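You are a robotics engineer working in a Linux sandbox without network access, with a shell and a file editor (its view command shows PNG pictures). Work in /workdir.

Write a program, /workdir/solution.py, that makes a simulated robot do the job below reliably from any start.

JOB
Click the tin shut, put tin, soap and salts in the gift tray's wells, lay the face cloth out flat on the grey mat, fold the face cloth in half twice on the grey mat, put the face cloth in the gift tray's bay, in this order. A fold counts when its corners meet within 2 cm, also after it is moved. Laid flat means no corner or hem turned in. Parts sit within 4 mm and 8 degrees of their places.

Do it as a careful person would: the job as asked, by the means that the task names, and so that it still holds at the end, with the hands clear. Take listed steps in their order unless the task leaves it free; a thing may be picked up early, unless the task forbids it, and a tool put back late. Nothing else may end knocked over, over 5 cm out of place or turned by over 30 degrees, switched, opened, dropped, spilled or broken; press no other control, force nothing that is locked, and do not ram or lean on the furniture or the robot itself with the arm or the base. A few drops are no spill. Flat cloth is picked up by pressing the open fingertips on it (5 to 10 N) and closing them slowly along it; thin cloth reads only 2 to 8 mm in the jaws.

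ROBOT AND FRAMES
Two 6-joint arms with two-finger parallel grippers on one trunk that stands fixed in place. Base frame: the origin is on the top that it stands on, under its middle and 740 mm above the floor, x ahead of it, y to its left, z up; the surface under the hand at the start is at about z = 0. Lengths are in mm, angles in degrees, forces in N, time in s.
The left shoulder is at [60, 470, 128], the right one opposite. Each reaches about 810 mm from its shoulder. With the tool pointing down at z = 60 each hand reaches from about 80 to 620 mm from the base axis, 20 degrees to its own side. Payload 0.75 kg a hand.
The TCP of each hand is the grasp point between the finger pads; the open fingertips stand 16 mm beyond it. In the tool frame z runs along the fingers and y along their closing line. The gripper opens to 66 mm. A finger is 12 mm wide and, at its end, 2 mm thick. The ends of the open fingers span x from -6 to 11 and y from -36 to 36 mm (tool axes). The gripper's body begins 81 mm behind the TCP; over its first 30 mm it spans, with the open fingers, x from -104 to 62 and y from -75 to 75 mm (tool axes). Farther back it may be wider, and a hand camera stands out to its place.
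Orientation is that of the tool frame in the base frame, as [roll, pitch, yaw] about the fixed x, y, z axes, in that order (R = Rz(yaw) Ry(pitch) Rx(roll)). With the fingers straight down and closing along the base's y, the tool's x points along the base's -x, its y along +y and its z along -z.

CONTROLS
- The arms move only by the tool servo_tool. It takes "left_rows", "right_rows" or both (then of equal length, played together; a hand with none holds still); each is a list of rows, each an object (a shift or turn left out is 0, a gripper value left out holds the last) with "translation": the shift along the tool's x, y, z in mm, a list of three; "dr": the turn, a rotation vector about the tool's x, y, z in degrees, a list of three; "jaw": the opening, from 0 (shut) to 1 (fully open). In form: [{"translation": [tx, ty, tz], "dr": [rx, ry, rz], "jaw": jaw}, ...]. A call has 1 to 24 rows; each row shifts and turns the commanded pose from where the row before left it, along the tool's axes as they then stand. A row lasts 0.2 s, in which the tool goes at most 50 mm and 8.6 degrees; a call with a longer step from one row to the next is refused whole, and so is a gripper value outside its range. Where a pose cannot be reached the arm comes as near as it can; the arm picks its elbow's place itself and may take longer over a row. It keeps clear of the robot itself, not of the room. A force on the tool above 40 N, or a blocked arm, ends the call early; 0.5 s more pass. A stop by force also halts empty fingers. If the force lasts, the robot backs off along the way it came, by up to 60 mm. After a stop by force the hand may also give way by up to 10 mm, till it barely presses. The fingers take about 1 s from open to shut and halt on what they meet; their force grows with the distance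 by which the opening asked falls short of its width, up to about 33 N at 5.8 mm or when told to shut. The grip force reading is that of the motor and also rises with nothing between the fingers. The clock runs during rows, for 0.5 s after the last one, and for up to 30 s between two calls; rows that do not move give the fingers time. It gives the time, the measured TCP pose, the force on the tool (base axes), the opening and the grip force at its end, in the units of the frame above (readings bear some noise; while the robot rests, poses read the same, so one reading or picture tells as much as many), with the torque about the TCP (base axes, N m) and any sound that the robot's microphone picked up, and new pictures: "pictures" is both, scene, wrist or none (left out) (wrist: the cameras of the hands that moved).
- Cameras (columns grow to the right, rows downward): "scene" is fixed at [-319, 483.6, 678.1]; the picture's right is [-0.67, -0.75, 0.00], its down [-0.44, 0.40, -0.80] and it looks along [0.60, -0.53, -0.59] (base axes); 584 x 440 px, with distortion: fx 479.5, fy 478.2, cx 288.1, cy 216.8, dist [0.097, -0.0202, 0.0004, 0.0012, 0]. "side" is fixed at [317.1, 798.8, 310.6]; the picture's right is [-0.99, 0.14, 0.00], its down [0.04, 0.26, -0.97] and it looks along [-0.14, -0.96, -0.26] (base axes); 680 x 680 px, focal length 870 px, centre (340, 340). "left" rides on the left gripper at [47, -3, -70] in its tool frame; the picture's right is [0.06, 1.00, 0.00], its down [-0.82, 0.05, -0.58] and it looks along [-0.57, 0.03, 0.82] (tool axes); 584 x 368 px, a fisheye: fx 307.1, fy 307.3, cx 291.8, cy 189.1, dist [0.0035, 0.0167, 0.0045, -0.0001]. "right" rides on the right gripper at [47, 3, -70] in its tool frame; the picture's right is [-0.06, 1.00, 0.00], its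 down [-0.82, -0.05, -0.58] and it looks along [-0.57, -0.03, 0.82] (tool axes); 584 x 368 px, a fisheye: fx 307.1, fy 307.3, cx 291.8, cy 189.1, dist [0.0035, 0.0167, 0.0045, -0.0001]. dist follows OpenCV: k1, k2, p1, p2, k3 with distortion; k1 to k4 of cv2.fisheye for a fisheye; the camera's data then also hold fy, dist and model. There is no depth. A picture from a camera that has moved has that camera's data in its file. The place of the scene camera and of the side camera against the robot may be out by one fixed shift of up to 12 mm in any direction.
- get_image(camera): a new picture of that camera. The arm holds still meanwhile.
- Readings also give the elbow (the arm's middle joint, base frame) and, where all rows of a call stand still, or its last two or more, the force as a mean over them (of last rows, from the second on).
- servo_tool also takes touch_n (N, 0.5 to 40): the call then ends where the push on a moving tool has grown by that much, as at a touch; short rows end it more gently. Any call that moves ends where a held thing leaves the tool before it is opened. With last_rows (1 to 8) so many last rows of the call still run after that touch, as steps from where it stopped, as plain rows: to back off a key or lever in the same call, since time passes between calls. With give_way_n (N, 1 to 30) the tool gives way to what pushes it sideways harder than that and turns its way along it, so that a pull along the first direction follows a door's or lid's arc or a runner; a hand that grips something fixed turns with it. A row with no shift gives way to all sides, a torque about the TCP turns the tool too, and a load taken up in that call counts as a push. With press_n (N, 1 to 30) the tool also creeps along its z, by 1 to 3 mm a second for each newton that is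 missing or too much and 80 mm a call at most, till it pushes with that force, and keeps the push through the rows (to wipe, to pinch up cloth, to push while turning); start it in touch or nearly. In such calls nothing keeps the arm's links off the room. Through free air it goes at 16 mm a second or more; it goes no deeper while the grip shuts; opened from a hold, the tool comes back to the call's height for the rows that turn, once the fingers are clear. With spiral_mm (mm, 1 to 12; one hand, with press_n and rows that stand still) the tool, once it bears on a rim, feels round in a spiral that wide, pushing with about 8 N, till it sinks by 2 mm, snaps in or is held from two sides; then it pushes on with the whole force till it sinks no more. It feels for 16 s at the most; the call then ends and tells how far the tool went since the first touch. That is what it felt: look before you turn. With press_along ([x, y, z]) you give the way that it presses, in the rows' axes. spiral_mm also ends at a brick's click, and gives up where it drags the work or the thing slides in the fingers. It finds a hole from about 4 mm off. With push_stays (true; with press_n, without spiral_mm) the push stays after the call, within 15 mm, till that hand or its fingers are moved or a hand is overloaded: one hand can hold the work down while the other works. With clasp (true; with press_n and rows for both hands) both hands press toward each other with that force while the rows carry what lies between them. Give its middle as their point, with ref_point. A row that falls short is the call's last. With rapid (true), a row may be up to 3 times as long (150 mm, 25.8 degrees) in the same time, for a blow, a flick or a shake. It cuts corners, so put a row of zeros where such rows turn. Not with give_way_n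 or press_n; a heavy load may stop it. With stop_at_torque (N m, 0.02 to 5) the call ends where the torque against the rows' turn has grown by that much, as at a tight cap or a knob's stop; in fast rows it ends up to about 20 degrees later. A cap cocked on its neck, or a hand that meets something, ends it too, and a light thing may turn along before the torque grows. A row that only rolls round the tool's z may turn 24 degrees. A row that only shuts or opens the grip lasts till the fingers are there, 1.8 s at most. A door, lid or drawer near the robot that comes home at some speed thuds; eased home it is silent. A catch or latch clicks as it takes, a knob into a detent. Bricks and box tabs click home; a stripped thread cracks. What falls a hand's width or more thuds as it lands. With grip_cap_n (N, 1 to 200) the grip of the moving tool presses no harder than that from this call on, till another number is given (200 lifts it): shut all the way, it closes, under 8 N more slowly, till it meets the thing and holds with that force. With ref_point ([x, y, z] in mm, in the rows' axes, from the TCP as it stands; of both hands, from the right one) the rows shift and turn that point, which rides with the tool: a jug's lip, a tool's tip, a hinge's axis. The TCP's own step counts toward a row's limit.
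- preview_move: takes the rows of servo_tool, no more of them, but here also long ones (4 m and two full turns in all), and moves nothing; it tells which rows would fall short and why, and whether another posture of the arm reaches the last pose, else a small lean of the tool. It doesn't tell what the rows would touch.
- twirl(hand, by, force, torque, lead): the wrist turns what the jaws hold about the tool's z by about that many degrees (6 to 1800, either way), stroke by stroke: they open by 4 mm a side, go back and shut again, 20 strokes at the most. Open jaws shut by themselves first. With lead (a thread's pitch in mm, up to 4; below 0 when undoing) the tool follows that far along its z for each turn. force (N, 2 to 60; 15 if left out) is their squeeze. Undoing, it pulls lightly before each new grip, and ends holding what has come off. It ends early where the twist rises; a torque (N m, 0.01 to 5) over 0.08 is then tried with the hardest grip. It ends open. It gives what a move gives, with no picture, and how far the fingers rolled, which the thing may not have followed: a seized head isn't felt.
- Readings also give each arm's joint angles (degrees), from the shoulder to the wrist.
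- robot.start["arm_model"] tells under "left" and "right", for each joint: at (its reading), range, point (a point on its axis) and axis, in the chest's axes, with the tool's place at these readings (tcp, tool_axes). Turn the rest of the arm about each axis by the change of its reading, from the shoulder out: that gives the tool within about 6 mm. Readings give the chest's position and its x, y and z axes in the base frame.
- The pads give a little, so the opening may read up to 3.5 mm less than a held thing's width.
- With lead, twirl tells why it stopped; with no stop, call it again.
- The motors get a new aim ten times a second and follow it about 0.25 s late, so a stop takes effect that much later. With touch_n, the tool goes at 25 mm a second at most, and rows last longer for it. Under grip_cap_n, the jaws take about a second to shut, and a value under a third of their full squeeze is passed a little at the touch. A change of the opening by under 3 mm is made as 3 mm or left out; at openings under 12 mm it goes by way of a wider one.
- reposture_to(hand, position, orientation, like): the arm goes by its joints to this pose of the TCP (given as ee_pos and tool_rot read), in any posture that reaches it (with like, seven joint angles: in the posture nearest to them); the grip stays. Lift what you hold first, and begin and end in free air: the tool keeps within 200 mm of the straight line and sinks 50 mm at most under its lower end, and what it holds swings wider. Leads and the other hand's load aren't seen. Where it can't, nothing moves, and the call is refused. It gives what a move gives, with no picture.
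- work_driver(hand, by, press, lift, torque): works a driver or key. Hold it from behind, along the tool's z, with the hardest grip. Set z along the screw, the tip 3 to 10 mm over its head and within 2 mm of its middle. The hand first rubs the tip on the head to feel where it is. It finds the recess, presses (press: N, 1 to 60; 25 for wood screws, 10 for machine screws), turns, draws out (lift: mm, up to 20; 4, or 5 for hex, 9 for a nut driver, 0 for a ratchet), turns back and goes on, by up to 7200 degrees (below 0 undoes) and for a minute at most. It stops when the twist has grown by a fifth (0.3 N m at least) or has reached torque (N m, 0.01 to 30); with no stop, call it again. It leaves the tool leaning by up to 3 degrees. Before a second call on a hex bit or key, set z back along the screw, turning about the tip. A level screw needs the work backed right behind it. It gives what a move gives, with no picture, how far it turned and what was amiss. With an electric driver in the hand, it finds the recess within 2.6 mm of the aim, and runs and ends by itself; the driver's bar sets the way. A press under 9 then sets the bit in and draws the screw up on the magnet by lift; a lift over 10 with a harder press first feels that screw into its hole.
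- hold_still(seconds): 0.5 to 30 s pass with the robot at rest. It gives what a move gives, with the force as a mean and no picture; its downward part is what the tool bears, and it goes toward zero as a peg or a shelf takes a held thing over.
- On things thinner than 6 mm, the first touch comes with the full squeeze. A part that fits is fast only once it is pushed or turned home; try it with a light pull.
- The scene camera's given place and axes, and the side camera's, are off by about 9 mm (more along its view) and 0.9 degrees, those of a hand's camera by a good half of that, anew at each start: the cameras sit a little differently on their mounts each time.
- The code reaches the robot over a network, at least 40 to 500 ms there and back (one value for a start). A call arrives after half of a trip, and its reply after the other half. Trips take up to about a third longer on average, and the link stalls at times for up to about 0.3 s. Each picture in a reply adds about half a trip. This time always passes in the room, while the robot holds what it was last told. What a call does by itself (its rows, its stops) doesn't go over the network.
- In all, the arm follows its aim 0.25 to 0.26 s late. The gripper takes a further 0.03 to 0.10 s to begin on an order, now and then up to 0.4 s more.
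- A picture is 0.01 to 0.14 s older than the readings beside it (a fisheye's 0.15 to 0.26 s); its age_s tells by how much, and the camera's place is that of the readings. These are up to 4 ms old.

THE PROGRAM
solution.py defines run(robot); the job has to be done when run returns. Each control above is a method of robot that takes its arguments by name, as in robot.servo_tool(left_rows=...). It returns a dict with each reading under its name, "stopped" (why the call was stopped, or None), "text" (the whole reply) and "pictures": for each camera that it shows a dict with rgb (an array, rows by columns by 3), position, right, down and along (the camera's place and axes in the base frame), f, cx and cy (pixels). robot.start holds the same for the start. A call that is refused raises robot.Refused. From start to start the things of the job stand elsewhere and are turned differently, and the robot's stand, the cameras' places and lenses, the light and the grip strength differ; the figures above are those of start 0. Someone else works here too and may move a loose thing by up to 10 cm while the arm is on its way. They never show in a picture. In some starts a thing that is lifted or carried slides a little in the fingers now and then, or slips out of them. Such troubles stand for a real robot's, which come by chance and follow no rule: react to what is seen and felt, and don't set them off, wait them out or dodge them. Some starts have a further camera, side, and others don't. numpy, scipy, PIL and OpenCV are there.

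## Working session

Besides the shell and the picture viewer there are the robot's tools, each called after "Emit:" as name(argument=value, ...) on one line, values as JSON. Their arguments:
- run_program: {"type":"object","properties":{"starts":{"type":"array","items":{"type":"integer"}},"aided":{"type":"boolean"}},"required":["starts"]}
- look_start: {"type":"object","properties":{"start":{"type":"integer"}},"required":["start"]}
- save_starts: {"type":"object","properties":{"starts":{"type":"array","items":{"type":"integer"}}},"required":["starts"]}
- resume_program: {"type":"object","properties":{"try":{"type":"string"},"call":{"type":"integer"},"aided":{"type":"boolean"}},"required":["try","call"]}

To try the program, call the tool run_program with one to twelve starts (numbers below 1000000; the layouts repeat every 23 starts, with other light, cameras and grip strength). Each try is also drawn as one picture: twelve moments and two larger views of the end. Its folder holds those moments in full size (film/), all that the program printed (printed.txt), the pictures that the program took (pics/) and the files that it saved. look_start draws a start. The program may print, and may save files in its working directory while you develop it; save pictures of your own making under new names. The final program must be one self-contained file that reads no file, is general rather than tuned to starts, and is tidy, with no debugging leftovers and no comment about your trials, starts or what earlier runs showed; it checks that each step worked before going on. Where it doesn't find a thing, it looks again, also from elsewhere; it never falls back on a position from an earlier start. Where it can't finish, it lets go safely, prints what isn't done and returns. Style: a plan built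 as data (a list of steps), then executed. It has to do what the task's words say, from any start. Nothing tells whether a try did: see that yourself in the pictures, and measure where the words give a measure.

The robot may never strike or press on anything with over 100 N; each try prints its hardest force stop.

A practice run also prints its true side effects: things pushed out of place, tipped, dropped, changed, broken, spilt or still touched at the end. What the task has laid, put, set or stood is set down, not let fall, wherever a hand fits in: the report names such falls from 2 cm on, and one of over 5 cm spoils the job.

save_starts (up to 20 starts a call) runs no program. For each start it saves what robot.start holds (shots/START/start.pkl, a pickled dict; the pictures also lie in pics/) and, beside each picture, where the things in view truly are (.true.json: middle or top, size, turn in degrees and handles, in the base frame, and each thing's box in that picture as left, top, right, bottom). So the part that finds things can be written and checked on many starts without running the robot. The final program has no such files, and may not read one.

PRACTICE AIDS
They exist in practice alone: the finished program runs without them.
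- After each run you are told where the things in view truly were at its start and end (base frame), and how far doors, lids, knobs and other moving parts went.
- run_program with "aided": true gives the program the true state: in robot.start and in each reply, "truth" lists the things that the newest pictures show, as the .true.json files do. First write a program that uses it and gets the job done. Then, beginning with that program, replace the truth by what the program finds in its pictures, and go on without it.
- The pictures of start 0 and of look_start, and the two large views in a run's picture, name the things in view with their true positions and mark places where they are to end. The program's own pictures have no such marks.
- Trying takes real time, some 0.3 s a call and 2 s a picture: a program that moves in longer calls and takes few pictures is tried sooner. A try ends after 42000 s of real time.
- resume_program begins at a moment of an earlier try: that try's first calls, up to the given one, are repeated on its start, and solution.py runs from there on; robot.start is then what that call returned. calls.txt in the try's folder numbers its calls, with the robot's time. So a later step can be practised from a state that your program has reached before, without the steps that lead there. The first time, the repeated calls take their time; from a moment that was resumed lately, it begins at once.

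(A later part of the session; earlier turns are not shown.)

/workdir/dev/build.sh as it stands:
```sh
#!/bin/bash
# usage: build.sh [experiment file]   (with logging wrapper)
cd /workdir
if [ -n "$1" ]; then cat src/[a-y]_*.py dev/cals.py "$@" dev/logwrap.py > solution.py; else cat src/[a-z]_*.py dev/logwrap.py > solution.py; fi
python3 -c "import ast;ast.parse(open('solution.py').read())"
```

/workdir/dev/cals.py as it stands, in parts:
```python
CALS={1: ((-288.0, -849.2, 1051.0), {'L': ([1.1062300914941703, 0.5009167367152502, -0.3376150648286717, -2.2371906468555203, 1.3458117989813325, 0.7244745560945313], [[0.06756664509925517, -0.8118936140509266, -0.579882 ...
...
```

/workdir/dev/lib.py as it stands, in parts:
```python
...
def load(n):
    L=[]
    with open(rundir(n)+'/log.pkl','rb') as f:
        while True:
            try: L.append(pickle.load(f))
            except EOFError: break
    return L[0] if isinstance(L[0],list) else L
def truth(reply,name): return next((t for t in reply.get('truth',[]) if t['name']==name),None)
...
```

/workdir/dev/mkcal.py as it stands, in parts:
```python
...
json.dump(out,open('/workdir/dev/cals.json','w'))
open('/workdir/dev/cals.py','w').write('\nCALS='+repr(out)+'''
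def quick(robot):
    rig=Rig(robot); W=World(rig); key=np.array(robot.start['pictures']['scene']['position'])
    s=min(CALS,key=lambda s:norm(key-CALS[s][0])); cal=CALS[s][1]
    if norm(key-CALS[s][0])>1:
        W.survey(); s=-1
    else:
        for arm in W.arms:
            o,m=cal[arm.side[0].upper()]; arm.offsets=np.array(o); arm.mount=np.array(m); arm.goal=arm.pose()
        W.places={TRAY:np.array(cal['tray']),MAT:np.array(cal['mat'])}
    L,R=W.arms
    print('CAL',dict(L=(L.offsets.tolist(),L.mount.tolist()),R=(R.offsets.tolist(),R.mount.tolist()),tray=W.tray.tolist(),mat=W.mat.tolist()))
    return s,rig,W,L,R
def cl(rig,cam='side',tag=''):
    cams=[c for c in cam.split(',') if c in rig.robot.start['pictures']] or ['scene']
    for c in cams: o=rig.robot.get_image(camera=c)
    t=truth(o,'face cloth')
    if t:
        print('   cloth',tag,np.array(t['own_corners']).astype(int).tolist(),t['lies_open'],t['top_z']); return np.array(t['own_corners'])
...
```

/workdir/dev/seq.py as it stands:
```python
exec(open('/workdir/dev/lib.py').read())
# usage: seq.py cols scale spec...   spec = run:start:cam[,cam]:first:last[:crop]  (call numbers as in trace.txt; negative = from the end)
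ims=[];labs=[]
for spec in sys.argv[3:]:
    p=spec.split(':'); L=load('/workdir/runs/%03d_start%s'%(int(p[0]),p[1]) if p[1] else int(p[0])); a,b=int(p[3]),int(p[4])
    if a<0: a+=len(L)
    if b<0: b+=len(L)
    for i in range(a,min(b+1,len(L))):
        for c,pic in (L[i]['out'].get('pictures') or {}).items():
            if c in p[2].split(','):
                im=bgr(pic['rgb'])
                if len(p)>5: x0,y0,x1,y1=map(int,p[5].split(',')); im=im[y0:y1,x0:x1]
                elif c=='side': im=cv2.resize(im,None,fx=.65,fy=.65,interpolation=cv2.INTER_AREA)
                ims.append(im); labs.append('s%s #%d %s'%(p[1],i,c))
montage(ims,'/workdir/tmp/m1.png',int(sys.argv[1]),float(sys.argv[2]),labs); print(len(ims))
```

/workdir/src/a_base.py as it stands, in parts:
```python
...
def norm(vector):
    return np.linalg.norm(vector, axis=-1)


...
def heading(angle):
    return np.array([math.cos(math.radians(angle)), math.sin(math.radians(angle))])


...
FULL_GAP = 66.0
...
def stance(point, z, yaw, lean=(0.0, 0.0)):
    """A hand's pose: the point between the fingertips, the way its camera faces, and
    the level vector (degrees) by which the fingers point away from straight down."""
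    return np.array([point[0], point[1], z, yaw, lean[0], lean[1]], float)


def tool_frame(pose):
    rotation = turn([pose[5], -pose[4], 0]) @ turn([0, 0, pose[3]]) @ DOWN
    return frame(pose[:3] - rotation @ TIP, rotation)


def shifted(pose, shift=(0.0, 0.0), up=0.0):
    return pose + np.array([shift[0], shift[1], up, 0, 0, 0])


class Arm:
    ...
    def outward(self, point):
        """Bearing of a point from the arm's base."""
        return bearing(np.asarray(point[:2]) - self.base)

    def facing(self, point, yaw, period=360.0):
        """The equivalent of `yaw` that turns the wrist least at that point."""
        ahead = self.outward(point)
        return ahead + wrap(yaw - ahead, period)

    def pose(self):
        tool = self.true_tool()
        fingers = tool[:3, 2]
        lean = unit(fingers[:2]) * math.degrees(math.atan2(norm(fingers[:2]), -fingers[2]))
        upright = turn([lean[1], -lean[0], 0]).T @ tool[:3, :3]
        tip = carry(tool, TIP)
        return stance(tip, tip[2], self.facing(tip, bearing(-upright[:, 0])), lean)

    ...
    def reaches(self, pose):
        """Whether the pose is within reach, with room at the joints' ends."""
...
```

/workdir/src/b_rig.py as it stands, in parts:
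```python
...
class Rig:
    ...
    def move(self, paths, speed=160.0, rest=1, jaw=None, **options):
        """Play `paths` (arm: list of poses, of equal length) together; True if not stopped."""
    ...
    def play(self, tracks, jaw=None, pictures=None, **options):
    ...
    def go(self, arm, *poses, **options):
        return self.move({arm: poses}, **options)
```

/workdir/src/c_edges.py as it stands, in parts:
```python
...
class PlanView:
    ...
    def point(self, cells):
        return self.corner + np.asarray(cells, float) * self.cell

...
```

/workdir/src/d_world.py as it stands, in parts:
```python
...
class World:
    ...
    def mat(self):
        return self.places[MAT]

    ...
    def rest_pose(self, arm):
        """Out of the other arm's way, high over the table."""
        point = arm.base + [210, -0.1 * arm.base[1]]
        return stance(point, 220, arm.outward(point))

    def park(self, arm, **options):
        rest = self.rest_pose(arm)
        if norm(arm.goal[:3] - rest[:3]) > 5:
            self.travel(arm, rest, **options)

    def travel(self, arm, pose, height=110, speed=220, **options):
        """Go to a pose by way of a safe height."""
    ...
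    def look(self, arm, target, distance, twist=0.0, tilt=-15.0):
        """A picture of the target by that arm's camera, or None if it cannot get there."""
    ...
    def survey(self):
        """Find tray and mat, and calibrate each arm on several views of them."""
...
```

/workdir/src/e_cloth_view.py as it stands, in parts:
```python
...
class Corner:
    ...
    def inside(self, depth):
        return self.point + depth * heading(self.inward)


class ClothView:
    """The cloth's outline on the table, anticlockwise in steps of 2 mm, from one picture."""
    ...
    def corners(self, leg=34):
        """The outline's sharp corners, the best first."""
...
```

```bash
cd /workdir; for s in 4 12 3 5; do echo == $s; grep -v ^CAL runs/006_start$s/trace.txt | tail -n 8 | cut -c1-210; done; python3 dev/seq.py 4 .75 6:4:right:-4:-1 6:12:right:-4:-1 6:3:right:-4:-1 6:5:left:-4:-1 6:5:right:-9:-1 6:1:right:3:7
```

```text
== 4
   chosen off by [ 1.1 -3.9]
#3 t14.4 w43 R [ 342.6 -394.2  151.9] F[ 0. -0.  3.] g42.0/0  
#4 t18.5 w56 R [ 317.3 -388.6   68.9] F[ 0. -0.  4.] g42.0/0 ['right'] 
#5 t20.2 w60 R [ 318.2 -390.2   34.2] F[1. 0. 4.] g42.0/0  
#6 t21.7 w66 R [ 318.9 -389.7   26.1] F[2. 1. 4.] g42.0/0  
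#7 t24.3 w84 R [ 320.7 -389.4   20.6] F[-2. -1. 14.] g0.0/21 ['right'] 
   pinch right 0.0 [ 319.4 -394.8    0.3 -120.4    0.8    1. ] want [ 315.5 -399.    10.  -120.8    0.     0. ]
! fail A
== 12
   chosen off by [-7.3 -2.9]
#3 t13.9 w37 R [ 310.3 -452.4  140.8] F[0. 0. 3.] g42.0/0  
#4 t17.4 w49 R [ 282.8 -442.5   64.6] F[ 1. -0.  4.] g42.0/0 ['right'] 
#5 t18.8 w52 R [ 283.4 -441.4   30.1] F[ 0. -0.  3.] g42.0/0  
#6 t20.1 w60 R [ 283.4 -441.5   23.2] F[ 2. -0.  3.] g42.0/0  
#7 t22.2 w83 R [ 284.3 -441.2   18.8] F[-4. -1. 17.] g0.0/26 ['right'] 
   pinch right 0.0 [ 282.8 -438.     1.9 -106.7    1.     0.3] want [ 278.4 -440.3   10.  -106.7    0.     0. ]
! fail A
== 3
! c3 off 4 flaw 1.8
#14 t47.3 w215 R [ 196.5 -283.4   91.2] F[3. 4. 1.] g41.6/0  
#15 t48.5 w218 R [ 189.7 -287.    59.4] F[0. 1. 3.] g41.6/0 ['right'] 
#16 t49.7 w221 R [ 189.  -285.5   24.6] F[0. 1. 4.] g41.6/0  
#17 t50.8 w228 R [ 189.  -285.2   19.5] F[-1. -2. 15.] g41.6/0  
#18 t56.6 w277 R [ 188.6 -283.8   20. ] F[-1. -1. 10.] g0.0/5 ['right'] 
   pinch right 0.0 [ 188.4 -279.7    4.2   18.1   -0.4    0.1] want [ 189.9 -280.3   10.    17.9    0.     0. ]
! fail R3
== 5
#19 t64.5 w302 R [ 207.8 -193.5   19.2] F[-0. -1. 11.] g6.4/5 ['right'] 
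   pinch right 6.4 [ 198.9 -203.3    3.5  -12.4   -0.2   -0.1] want [ 198.1 -201.6   10.   -12.2    0.     0. ]
#20 t68.2 w338 L [273.3 -70.6  81.6] F[-6. 16. -3.] g42.0/0 ['left'] left hand out of reach, approached as far as the arm can: row 14 (row 14: the arm would meet the other arm; short by 20.0 mm and 0.0 degrees)
#21 t69.4 w348 L [273.5 -70.9  81.9] F[-5. 16. -2.] g42.0/0  left hand out of reach, approached as far as the arm can: row 1 (row 1: the arm would meet the other arm; short by 12.0 mm and 1.0 degrees)
#22 t70.4 w357 L [273.7 -71.4  81.6] F[ 0. -0.  2.] g42.0/0  left hand out of reach, approached as far as the arm can: row 1 (row 1: the arm would meet the robot's body; short by 0.0 mm and 0.0 degrees)
#23 t72.1 w381 L [274.  -72.   81.2] F[ 2. -5.  3.] g0.0/19 ['left'] left hand out of reach, approached as far as the arm can: row 2 (row 2: the arm would meet the robot's body; short by 0.0 mm and 0.0 degrees)
   pinch left 0.0 [ 271.1  -71.5   66.  -103.2    1.4   -2.8] want [ 268.8  -70.8   10.  -103.3    0.     0. ]
! fail L2
12
```

View /workdir/tmp/m1.png

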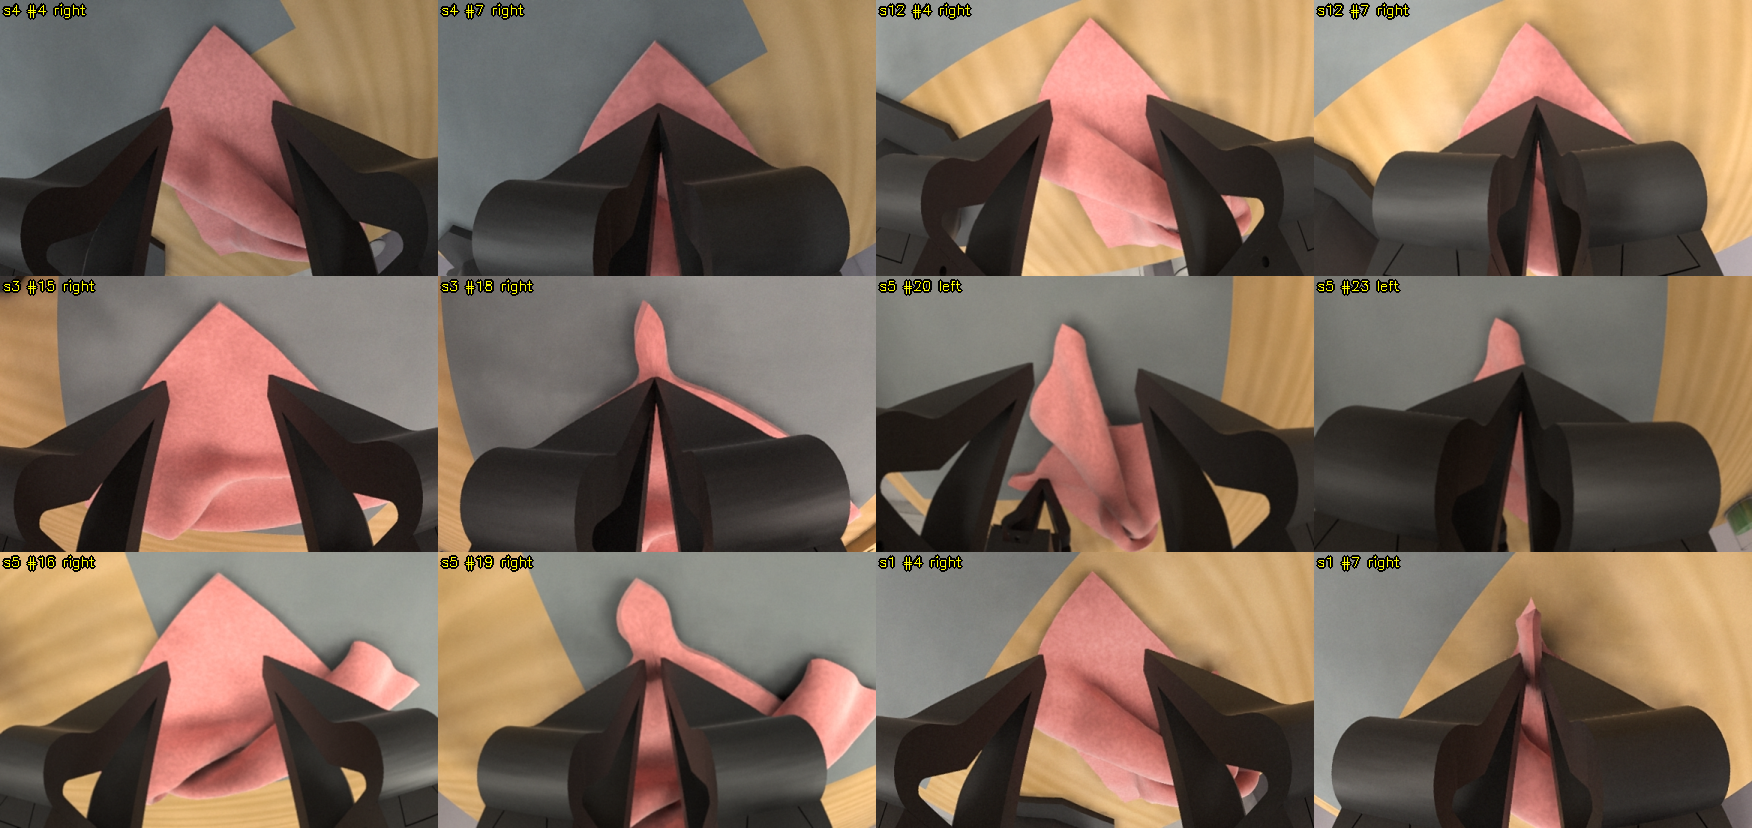

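```bash
cd /workdir && for s in 6 10; do echo == $s; grep -v -e ^CAL -e corners -e chosen -e get_image runs/006_start$s/trace.txt | cut -c1-190; done
```

```text
== 6
#1 t2.3 w9 L [282.  426.3 236.6] F[ 6. -2.  2.] g66.0/0 R [ 278.3 -411.6  234.1] F[6. 0. 2.] g66.0/0  
#2 t7.7 w26 R [ 341.5 -294.3  246.1] F[-5. -4. -4.] g66.0/0  
#3 t8.7 w32 R [ 341.5 -293.4  246.6] F[-5. -4. -4.] g66.0/0 ['right'] 
#4 t14.4 w42 R [ 311.  -288.6  158.8] F[1. 1. 3.] g42.1/0  
#5 t19.1 w52 R [ 278.4 -290.9   64.2] F[1. 0. 4.] g42.1/0 ['right'] 
#6 t20.3 w55 R [ 279.3 -290.9   30.9] F[0. 1. 4.] g42.1/0  
#7 t21.5 w62 R [ 279.9 -291.1   22.1] F[1. 1. 4.] g42.1/0  
#8 t24.1 w88 R [ 281.4 -289.1   19.6] F[ 0. -2. 11.] g4.6/33 ['right'] 
   pinch right 4.6 [ 282.4 -290.6    4.  -122.6    1.     1. ] want [ 278.3 -294.6   10.  -122.4    0.     0. ]
#9 t27.9 w140 R [275.5 -82.   20.2] F[-4. -9.  7.] g4.4/33  
! held 4.4
#10 t29.3 w152 R [273.6 -79.3  19.8] F[-3. -5.  5.] g42.1/0  
#11 t30.5 w160 R [274.8 -78.   65.1] F[ 1.  1. -4.] g42.3/0  
   cloth dragged [[285, -401, 3], [343, -304, 4], [277, -51, 3], [141, -281, 4]] 0.56 41.0
#13 t36.1 w170 R [ 310.7 -154.6  231. ] F[ 1.  1. -6.] g66.0/0  
#14 t40.3 w178 R [ 336.1 -223.3  318.7] F[ 0.  1. -4.] g66.0/0 ['right'] 
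! c3 off 5 flaw 1.9
#15 t45.8 w187 R [ 169.  -267.1   93.6] F[1. 2. 2.] g42.1/0  
#16 t47.0 w190 R [ 163.3 -270.7   58.6] F[2. 0. 3.] g42.1/0 ['right'] 
#17 t48.2 w196 R [ 162.9 -271.9   24.8] F[-0.  1.  3.] g42.1/0  
#18 t49.4 w205 R [ 163.4 -271.4   19.4] F[-0.  0. 10.] g41.9/0  
#19 t55.2 w262 R [ 163.7 -269.9   19.3] F[ 1.  1. 10.] g5.3/7 ['right'] 
   pinch right 5.3 [ 162.1 -276.1    3.9   13.1   -0.3    0.2] want [ 164.2 -276.    10.    12.6    0.     0. ]
#20 t58.7 w295 L [273.2 -87.7  61.1] F[ 0. -2.  3.] g42.1/0 ['left'] 
#21 t59.9 w312 L [272.4 -84.7  22.9] F[-2.  7. -0.] g42.1/0  
#22 t61.1 w326 L [273.2 -86.7  16.2] F[ 2. -7.  8.] g42.1/0  
#23 t63.3 w359 L [271.6 -90.7  15.3] F[  1. -10.  15.] g4.1/32 ['left'] 
   pinch left 4.1 [268.6 -87.3   2.8 -90.1   1.5  -4.1] want [269.6 -81.   10.  -90.    1.1  -2.8]
#24 t67.4 w402 L [419.4 -67.4 265.3] F[ 1. -1. -3.] g4.1/33 R [ 418.  -273.3  291.1] F[-8. -4. -8.] g2.8/33  
   cloth hanging [[382, -287, 23], [454, -37, 47], [406, -54, 241], [397, -294, 278]] 0.17 278.0
! gaps 4.1 2.8
#27 t72.5 w469 L [135.  -73.3  14.5] F[ 3. -8. 10.] g4.1/33 R [ 114.6 -275.6   25.9] F[0. 2. 6.] g2.8/33  
   cloth laid [[365, -311, 3], [355, -34, 4], [112, -51, 9], [100, -295, 13]] 0.83 32.0
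   [129.  -68.6   2.1 -44.2   0.3   1.1] [ 115.9 -283.4   10.6   44.5   -0.2   -0.3]
#29 t74.1 w484 L [130.3 -74.8  14.4] F[  2. -11.   9.] g41.4/0 R [ 114.  -275.7   24.7] F[1. 0. 4.] g41.9/0  
#30 t75.3 w491 L [124.7 -71.7  62.2] F[ 1. -2. -5.] g42.1/0 R [ 108.3 -281.6   87.9] F[ 0. -1. -5.] g41.9/0  
#31 t78.9 w498 L [278.7 430.4 227.7] F[-0. -1. -4.] g42.1/0  
   cloth released [[366, -311, 3], [355, -34, 4], [107, -52, 7], [109, -315, 6]] 0.88 27.0
! sides [257.  277.2 248.7 263. ]
#33 t84.4 w511 R [ 303.  -121.8  353.9] F[-5. -8. -9.] g65.8/0  
#34 t85.4 w514 R [ 303.3 -121.9  354.4] F[-4. -7. -8.] g65.8/0 ['right'] 
#35 t90.9 w533 R [ 123.1 -288.8   61.6] F[0. 1. 4.] g41.9/0  
#36 t91.7 w537 R [ 122.8 -288.7   60.8] F[1. 0. 4.] g41.9/0 ['right'] 
#37 t93.0 w540 R [ 122.9 -289.1   24.1] F[0. 1. 4.] g41.9/0  
#38 t94.2 w551 R [ 123.3 -288.6   19.3] F[ 0. -1. 10.] g41.9/0  
#39 t96.4 w576 R [ 123.5 -288.    19. ] F[ 1.  1. 11.] g3.9/33 ['right'] 
   pinch right 3.9 [ 124.3 -295.8    3.7   43.8   -0.2   -0. ] want [ 126.1 -296.4   10.    43.6    0.     0. ]
#40 t100.1 w615 L [131.4 -74.   50.3] F[-0. -2.  3.] g42.1/0 ['left'] 
#41 t101.4 w632 L [131.7 -74.6  15.3] F[ 1. -2.  6.] g42.1/0  
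#42 t102.6 w643 L [132.  -76.   14.6] F[ 1. -1. 10.] g42.1/0  
#43 t104.8 w670 L [131.2 -78.7  14.5] F[-2.  2.  9.] g4.6/33 ['left'] 
   pinch left 4.6 [125.2 -74.5   2.1 -40.8   0.3  -0.2] want [123.6 -76.1  10.  -41.2   0.    0. ]
#44 t108.5 w728 L [194.5 -81.8  97.8] F[ -3. -18.  -0.] g4.6/33 R [ 117.9 -283.8  116.7] F[ 4. 12. -3.] g3.9/33 ['right', 'left'] 
   cloth mid [[322, -338, 3], [359, -64, 4], [164, -86, 92], [146, -310, 110]] 0.66 110.0
#46 t112.0 w790 L [218.7 -99.8  69.6] F[  0. -11.  -2.] g4.1/33 R [ 124.4 -281.6   90.2] F[ 1.  3. -4.] g3.5/32 ['right', 'left'] stops so far: 1 | stopped in row 12 (left hand): the arm was
   cloth down [[316, -340, 3], [357, -66, 4], [198, -121, 68], [161, -279, 87]] 0.62 87.0
   [ 212.  -101.9   57.9   32.8   -0.6   -6.2] [ 133.6 -286.1   75.1  201.5    1.1    2.1] 4.1 3.5
#49 t113.8 w810 L [235.3 -93.9  68.8] F[  4. -16.   1.] g30.1/0 R [ 122.2 -282.3   90.6] F[ 0. -0. -3.] g30.6/0 ['right', 'left'] stops so far: 1
#50 t115.1 w815 L [245.1 -76.  112.8] F[ 2. -4. -3.] g30.1/0 R [ 106.6 -296.7  138.4] F[ 1.  0. -4.] g30.6/0  stops so far: 1
#51 t118.5 w823 L [274.1 437.2 234.6] F[ 2. -1. -2.] g30.1/0  stops so far: 1
#52 t121.1 w831 R [ 353.4 -137.7  296.9] F[-7. -7. -7.] g65.5/0 ['right'] stops so far: 1
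   cloth folded [[316, -340, 3], [357, -66, 4], [248, -62, 39], [76, -236, 3]] 0.68 39.0
! tilt 0 meet [-109.    4.   35.] [-240.  104.    0.]
== 10
#1 t2.5 w6 L [282.  420.9 235.7] F[ 6. -1.  2.] g66.0/0 R [ 277.  -424.4  236.6] F[6. 2. 2.] g66.0/0  
#2 t8.3 w16 R [ 357.1 -287.5  234.7] F[-3. -2. -2.] g66.0/0  
#3 t9.5 w23 R [ 357.5 -287.   234.8] F[-2. -1. -1.] g66.0/0 ['right'] 
#4 t15.2 w38 R [ 330.7 -279.3  152.9] F[-0.  0.  2.] g42.0/0  
#5 t19.8 w53 R [ 300.4 -278.6   64.7] F[1. 1. 2.] g42.0/0 ['right'] 
#6 t21.2 w56 R [ 300.9 -278.4   29.8] F[0. 0. 3.] g42.0/0  
#7 t22.6 w65 R [ 300.9 -278.1   20.1] F[-0.  0.  5.] g42.0/0  
#8 t24.6 w85 R [ 302.3 -277.1   18.8] F[-3. -2. 10.] g4.2/33 ['right'] 
   pinch right 4.2 [ 301.5 -271.6    3.1 -116.6    1.     1.1] want [ 297.2 -276.2   10.  -116.4    0.     0. ]
#9 t27.6 w124 R [284.7 -86.3  20.1] F[-4. -8.  5.] g4.0/32  
! held 4.0
#10 t30.2 w151 R [284.5 -86.5  20.5] F[-2. -3.  1.] g42.0/0  
#11 t31.6 w161 R [280.5 -87.4  64.7] F[ 1.  1. -5.] g42.1/0  
   cloth dragged [[314, -387, 3], [372, -303, 4], [283, -57, 6], [144, -283, 5]] 0.59 48.0
#13 t37.6 w174 R [ 324.9 -166.9  226.9] F[ 0.  1. -5.] g66.0/0  
#14 t42.0 w184 R [ 350.5 -233.4  308.5] F[ 1.  1. -5.] g66.0/0 ['right'] 
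! c3 off 2 flaw 1.7
#15 t47.7 w202 R [ 185.1 -272.    93.7] F[2. 3. 2.] g42.0/0  
#16 t49.0 w208 R [ 177.8 -275.1   61. ] F[0. 0. 4.] g42.0/0 ['right'] 
#17 t50.7 w213 R [ 177.3 -275.5   26.4] F[0. 1. 3.] g42.0/0  
#18 t52.0 w223 R [ 177.4 -275.8   20. ] F[0. 0. 7.] g42.0/0  
#19 t58.1 w279 R [ 178.  -274.7   19.6] F[ 2.  1. 11.] g5.0/8 ['right'] 
   pinch right 5.0 [ 172.1 -274.9    3.9   13.9   -0.1    0. ] want [ 173.  -273.8   10.    13.8    0.     0. ]
#20 t61.9 w316 L [280.  -92.   65.4] F[ 3. -5.  2.] g42.0/0 ['left'] 
#21 t63.4 w329 L [280.2 -93.   32.1] F[ 0. -3.  3.] g42.0/0  
#22 t64.7 w345 L [280.8 -93.7  22.7] F[ 1. -3.  3.] g42.0/0  
#23 t66.9 w371 L [280.5 -97.2  20.5] F[-2.  5. 11.] g4.0/33 ['left'] 
   pinch left 4.0 [280.9 -90.1   4.6 -88.8   2.8  -6.3] want [279.3 -83.8  10.  -88.6   2.2  -5.6]
#24 t69.0 w389 L [279.7 -90.6  57. ] F[-1.  3. -0.] g4.0/33 R [ 202.6 -282.2   76.4] F[-2. -2. -1.] g0.0/26  stopped in row 4 (right hand): the held thing left the tool; the commanded pose i
   cloth hanging [[314, -387, 3], [373, -299, 4], [273, -58, 43], [132, -277, 6]] 0.58 49.0
! gaps 4.0 0.0
#27 t75.3 w439 L [137.8 -82.3  41. ] F[ 2. -6.  2.] g4.0/33 R [ 140.5 -289.5   37.4] F[2. 3. 0.] g0.0/26  
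#28 t76.6 w450 L [118.7 -82.   27.8] F[ 1. -6.  3.] g4.0/33 R [ 120.1 -287.3   26.6] F[0. 1. 3.] g0.0/26  
   cloth laid [[303, -301, 4], [363, -70, 4], [98, -58, 15], [250, -28, 4]] 0.49 27.0
   [117.2 -74.4  12.6 -45.4   0.3  -0.5] [ 115.4 -289.7   10.9   44.9    0.1    0.3]
#30 t78.6 w466 L [119.3 -81.6  27.4] F[ 0. -1.  1.] g42.0/0 R [ 119.6 -288.6   25.6] F[0. 2. 2.] g42.3/0  
#31 t79.9 w476 L [119.  -78.2  80.8] F[-1. -0. -4.] g42.0/0 R [ 119.2 -292.1   90.7] F[-1.  0. -4.] g42.3/0  
#32 t83.7 w483 L [275.5 424.5 230.1] F[-2. -0. -4.] g42.0/0  
   cloth released [[303, -301, 3], [363, -70, 4], [95, -64, 13], [250, -28, 5]] 0.49 27.0
! sides [278.1 238.7 268.2 159.3]
#34 t89.2 w497 R [ 335.9 -108.5  350.9] F[ -6. -10.  -9.] g66.0/0 ['right'] 
! unreachable right [277.5 -46.5  10.  237.    0.    0. ]
! unreachable right [277.5 -46.5  45.  237.   26.   50.7]
#35 t92.3 w506 R [300.7 -90.3 205.7] F[3. 4. 0.] g42.0/0 ['right'] right hand out of reach, approached as far as the arm can: row 9 (row 9: the arm can't take that pose from this posture; sh
#36 t95.0 w515 R [304.5 -95.4 219.7] F[-6. -5. -4.] g42.0/0  
#37 t96.3 w518 R [306.3 -92.  215. ] F[1. 0. 3.] g42.0/0  
#38 t98.2 w524 R [305.6 -88.7 208.8] F[1. 0. 3.] g0.0/25 ['right'] 
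   pinch right 0.0 [302.8 -78.8 194.5 218.6  -4.7  21.4] want [277.5 -46.5  10.  237.   26.   50.7]
! fail R fold
```

View /workdir/runs/006_start6/film.png

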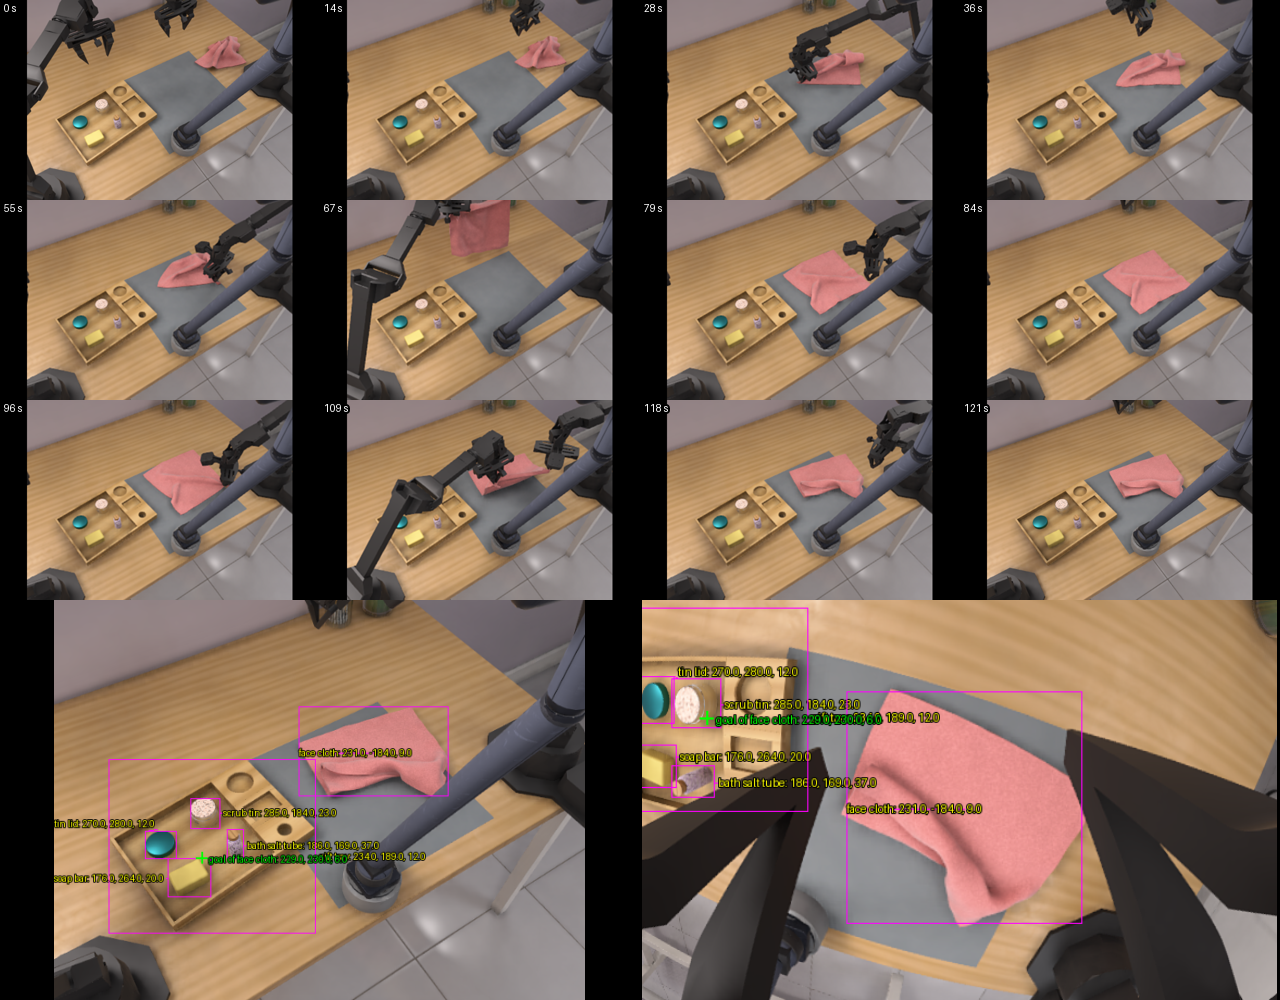

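```bash
cd /workdir && python3 dev/seq.py 5 1.5 6:3:right:18:18:180,0,400,230 6:5:right:19:19:180,0,400,230 6:6:right:19:19:180,0,400,230 6:10:right:19:19:180,0,400,230 6:1:right:15:20:180,0,400,230 6:6:right:36:39:180,0,400,230 6:6:left:40:43:180,0,400,230 6:6:left,right:44:44:180,0,400,230 6:6:left:20:23:180,0,400,230; grep -A1 "pinch" runs/006_start[12]/trace.txt | grep pinch | cut -c1-120;  grep -h -B1 "pinch" runs/006_start[12]/trace.txt | grep "^#" | cut -c1-120
```

```text
14
runs/006_start1/trace.txt:   pinch right 4.4 [ 324.4 -324.2    3.2 -134.9    1.     0.7] want [ 320.8 -327.    10.  -134
runs/006_start1/trace.txt:   pinch right 6.6 [ 212.4 -285.4    7.9   21.7    0.1   -0.1] want [ 212.  -284.    10.    21
runs/006_start1/trace.txt:   pinch left 4.0 [287.  -84.9   3.5 -71.3   2.8  -6.4] want [284.9 -79.6  10.  -71.1   2.3  -
runs/006_start1/trace.txt:   pinch right 8.0 [ 154.1 -313.     6.1   68.2   -0.4    0.1] want [ 155.2 -313.8   10.    68
runs/006_start1/trace.txt:   pinch left 5.6 [103.5 -78.9   4.1 -41.2   0.1  -1. ] want [105.1 -73.4  10.  -41.    0.    
runs/006_start2/trace.txt:   pinch right 6.3 [ 393.7 -311.7    3.9 -138.2    1.1    1. ] want [ 389.2 -316.8   10.  -138
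runs/006_start2/trace.txt:   pinch right 4.8 [ 243.6 -294.6    3.9   36.8   -0.4   -0.4] want [ 244.8 -294.7   10.    37
runs/006_start2/trace.txt:   pinch left 3.4 [ 324.7 -271.3   25.  -115.8   15.7  -68.7] want [ 359.8 -272.6   10.  -194.
runs/006_start2/trace.txt:   pinch right 3.6 [268.7 -35.6   4.8 186.8   0.7   0.8] want [268.2 -38.5  10.  186.5   0.   
runs/006_start2/trace.txt:   pinch left 0.0 [ 224.1   62.8   84.5 -130.3    0.1   -1.1] want [ 217.    15.1   10.  -147.
#7 t23.5 w70 R [ 326.7 -323.    19.2] F[ 0.  0. 11.] g4.4/29 ['right'] 
#18 t54.3 w278 R [ 218.9 -278.7   23.6] F[ 2.  0. 11.] g6.6/10 ['right'] 
#22 t62.6 w358 L [292.8 -88.8  23.4] F[-4.  8. 10.] g4.0/29 ['left'] 
#37 t95.6 w570 R [ 158.1 -304.    21.6] F[-1.  0. 14.] g8.0/27 ['right'] 
#41 t103.8 w687 L [109.7 -84.7  23. ] F[-0. -3. 10.] g5.6/21 ['left'] 
#7 t27.2 w111 R [ 393.9 -309.9   19.2] F[ 0. -0. 11.] g6.3/8 ['right'] 
#17 t59.4 w282 R [ 248.7 -287.7   19.5] F[-1. -1. 12.] g4.8/5 ['right'] 
#22 t77.4 w451 L [ 304.6 -262.3   26. ] F[-4.  6. 14.] g3.4/33 ['left'] 
#38 t109.8 w656 R [263.7 -30.7  19.9] F[ 1.  2. 10.] g3.6/33 ['right'] 
#42 t117.8 w778 L [225.4  63.1  98. ] F[ 0. -1.  4.] g0.0/20 ['left'] 
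```

View /workdir/tmp/m1.png

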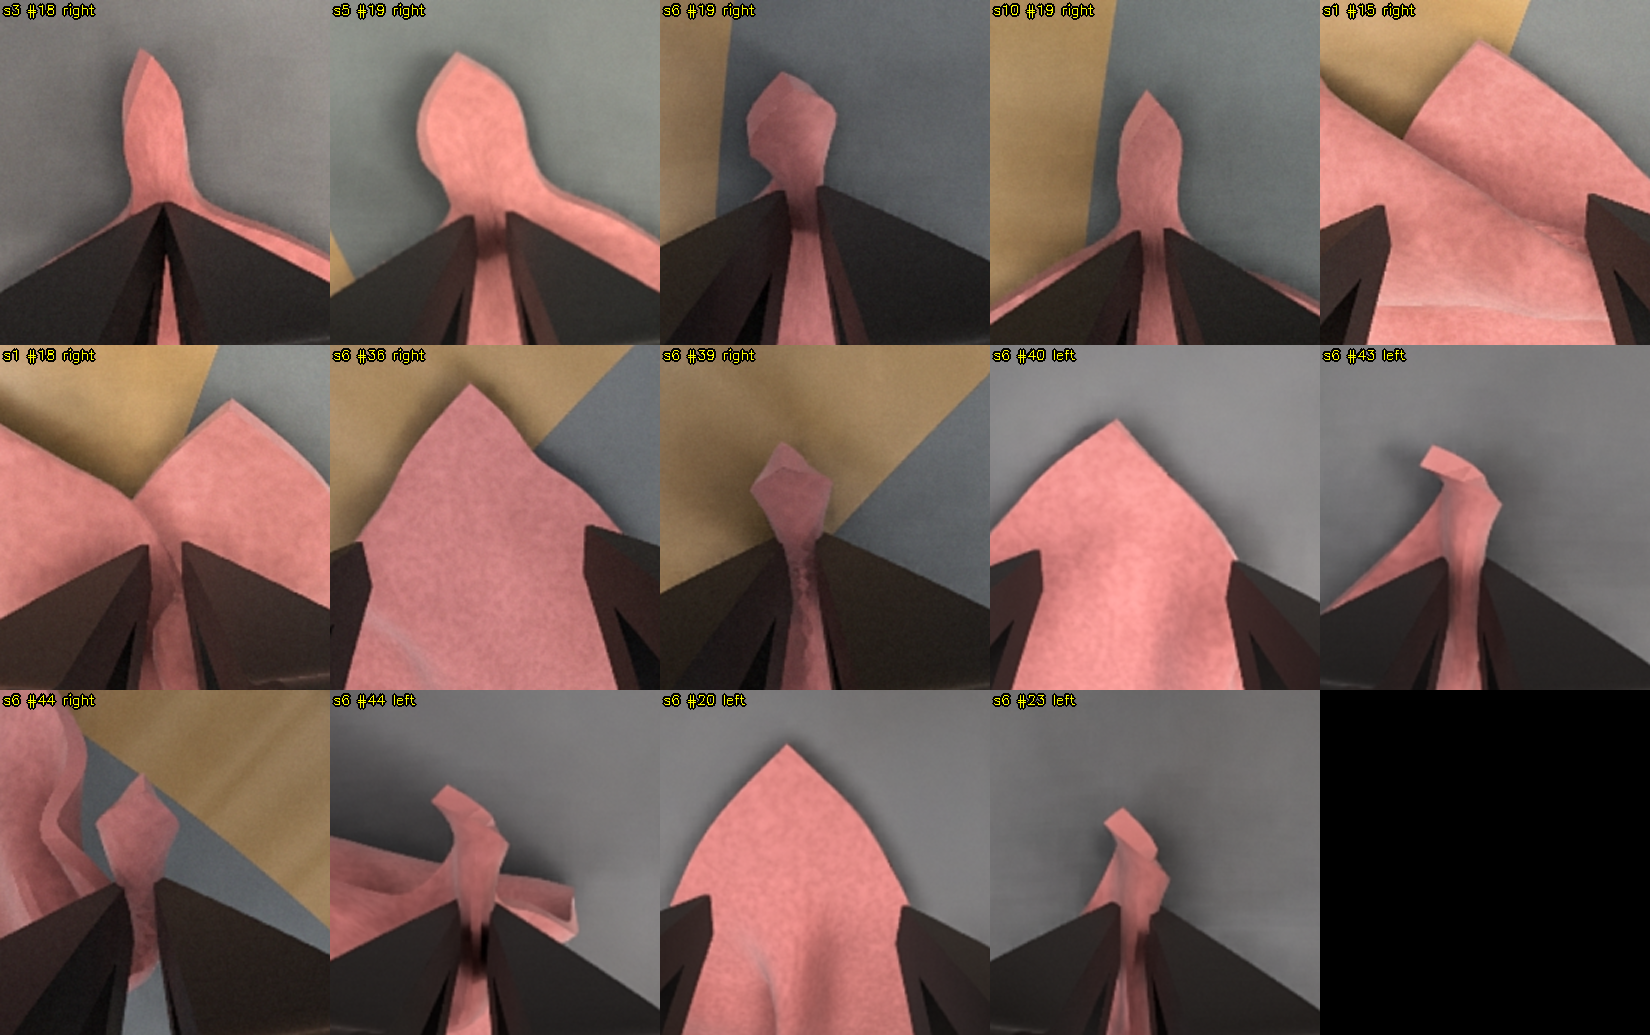

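```bash
cd /workdir && python3 - <<'EOF'
s=open('dev/mkcal.py').read()
s=s.replace("open('/workdir/dev/cals.py','w').write('\\nCALS='+repr(out)+'''","keys={s:tuple(round(float(v),1) for v in pickle.load(open(f'/workdir/shots/{s}/start.pkl','rb'))['pictures']['scene']['position']) for s in range(20)}\nopen('/workdir/dev/cals.py','w').write('\\nKEYS='+repr(keys)+'\\nCALS='+repr(out)+'''")
s=s.replace("""    s=min(CALS,key=lambda s:norm(key-CALS[s][0])); cal=CALS[s][1]
    if norm(key-CALS[s][0])>1:
        W.survey(); s=-1
    else:
""","""    s=min(KEYS,key=lambda s:norm(key-KEYS[s]))
    if s not in CALS: W.survey()
    else:
        cal=CALS[s][1]
""")
open('dev/mkcal.py','w').write(s)
EOF
python3 dev/mkcal.py
cat > dev/x.py <<'EOF'

def leaning(arm,pose,way=None):
    for more in range(0,60,3):
        p=pose.copy(); p[4:]+=heading(arm.outward(pose) if way is None else way)*more
        if arm.reaches(p): return p
    print('! unreachable',arm.side,pose); return pose
def pinch(W,arm,p,yaw,gap=64,force=8,z0=0,lean=(0,0),steps=1,period=360):
    rig=W.rig; g=leaning(arm,stance(p,z0+8,arm.facing(p,yaw,period),lean))
    W.travel(arm,leaning(arm,shifted(g,up=35)),jaw=gap,height=70,rest=0)
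    rig.go(arm,g,speed=80,rest=0); t=rig.reply['time_s']
    jaws=[gap]*7+list(np.linspace(gap,0,steps+1)[1:])+[0]
    rig.play({arm:[arm.goal]*len(jaws)},jaw=jaws,press_n=force,pictures='wrist'); print('   pinch',arm.side,arm.gap,arm.pose(),'want',g)
    return arm.gap>1
def scoop(W,arm,edge,inward,lean=50,gap=30,depth=35,force=4):
    rig=W.rig; d=heading(inward); back=gap/2*np.cos(np.radians(lean)); h=gap/2*np.sin(np.radians(lean))
    g=stance(edge+d*(back-15),h+6,arm.facing(edge,inward+90,180),d*lean)
    if not arm.reaches(g): print('! scoop unreachable',g)
    W.travel(arm,shifted(g,up=35),jaw=gap,height=70,rest=0); rig.go(arm,g,speed=80,rest=0)
    down=(tool_frame(g)[:3,:3].T@[0,0,-1.]).tolist(); a=arm.goal
    rig.play({arm:[a]*7+[shifted(a,d*(depth+15)*k/8) for k in range(1,9)]+[shifted(a,d*(depth+15))]},press_n=force,press_along=down,pictures='wrist'); print('   scoop',arm.pose(),'from',g); cl(rig)
    rig.go(arm,arm.goal,jaw=0,rest=1,pictures='wrist')
    return arm.gap>1
def nearest(v,p):
    cs=v.corners(); print('   corners',[(c.point.round(),round(c.inward),round(c.angle),round(float(c.flaw),1)) for c in cs],'area',round(v.area),v.whole)
    c=min(cs,key=lambda c:norm(c.point-p[:2])); print('   chosen off by',c.point-p[:2]); return c
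def high_look(W,arm,p,twist=150,dist=400,tilt=-15):
    cam=W.look(arm,p,dist,twist,tilt); return ClothView(cam)
def begin(robot):
    s,rig,W,L,R=quick(robot)
    off=np.r_[W.mat[:2,3]-np.array(truth(robot.start,'grey mat')['top'][:2]),0]
    rig.move({arm:[W.rest_pose(arm)] for arm in W.arms},speed=220,jaw=FULL_GAP)
    return s,rig,W,L,R,off
def drag_in(robot,rig,W,R,off,drag_h=150,**kw):
    C=np.array(truth(robot.start,'face cloth')['own_corners'])+off
    c=nearest(high_look(W,R,C[2,:2]*.7+.3*C[:,:2].mean(0),150,330),C[2])
    for k in range(2):
        if pinch(W,R,c.inside(kw.get('inset',42)),c.inward,gap=kw.get('gap',56)): break
        print('! fail A')
    else: return None
    Q=np.array([290,-65.]); a=R.goal.copy(); e=stance(Q,12,R.facing(Q,-90))
    mid=a+(e-a)*.35; mid[2]=drag_h; mid2=a+(e-a)*.9; mid2[2]=min(drag_h,30)
    rig.go(R,shifted(a,up=15),mid,mid2,e,speed=140,rest=1); print('! A',R.gap)
    rig.go(R,R.goal,jaw=56,rest=0); rig.go(R,shifted(R.goal,up=60),speed=140,rest=0)
    return cl(rig,'scene','dragged')+off
EOF
cat > dev/e6.py <<'EOF'

def trial(W,arm,c,kind,*a):
    rig=W.rig; t=0
    if kind=='bis': pinch(W,arm,c.inside(a[0]),c.inward,gap=a[1],force=a[2],steps=a[3])
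    if kind=='dia': pinch(W,arm,c.inside(a[0]),c.inward+90,gap=a[1],force=a[2],steps=a[3],period=180)
    if kind=='par': pinch(W,arm,c.point+heading(c.inward-45)*a[0]+heading(c.inward+45)*a[1],c.inward+45,gap=a[2],force=a[3],steps=a[4],period=180)
    if kind=='scoop': scoop(W,arm,c.point,c.inward,lean=a[0],gap=a[1],depth=a[2],force=a[3])
    if kind=='scoope': scoop(W,arm,c.point+heading(c.inward-45)*22,c.inward+45,lean=a[0],gap=a[1],depth=a[2],force=a[3])
    g0,f0=arm.gap,arm.grip; a0=arm.goal.copy()
    rig.go(arm,leaning(arm,shifted(a0,heading(c.inward)*25,up=90)),speed=140,pictures='wrist'); cl(rig)
    print('!',arm.side[0],kind,a,'%.1f/%.0f -> %.1f'%(g0,f0,arm.gap))
    rig.go(arm,shifted(a0,up=8),speed=140,rest=0); rig.go(arm,arm.goal,jaw=60,rest=0); rig.go(arm,leaning(arm,shifted(a0,heading(c.inward)*(-45 if 'scoop' in kind else 0),up=60)),rest=0)
def run(robot):
    s,rig,W,L,R,off=begin(robot); v=[1,2,3,4,5,6,10,12,0,7,9,11].index(s)
    C=drag_in(robot,rig,W,R,off)
    if C is None: return
    vw=high_look(W,R,C[:,:2].mean(0),150,420); c2=nearest(vw,C[2]); c3=nearest(vw,C[3])
    trial(W,R,c3,*[('bis',50,64,8,1),('bis',40,56,8,1),('par',40,22,64,8,1),('par',32,28,52,8,1),('par',40,12,64,8,1),('dia',45,64,8,1),('dia',24,64,8,1),('par',24,25,64,8,1),
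        ('bis',50,64,8,6),('par',40,22,64,8,6),('bis',42,64,4,1),('par',40,35,64,4,1)][v])
    W.park(R)
    trial(W,L,c2,*[('scoop',50,30,35,3),('scoop',35,30,35,3),('scoop',55,24,45,5),('scoope',50,30,30,3),('dia',24,64,8,1),('dia',45,64,8,1),('scoop',45,40,35,2),('par',24,25,64,8,1),
        ('par',40,22,64,8,1),('par',40,12,64,8,1),('scoop',25,40,30,4),('par',32,28,52,8,1)][v])
EOF
dev/build.sh dev/x.py dev/e6.py
```

```text
[1, 2, 3, 4, 5, 6, 10, 12]
```

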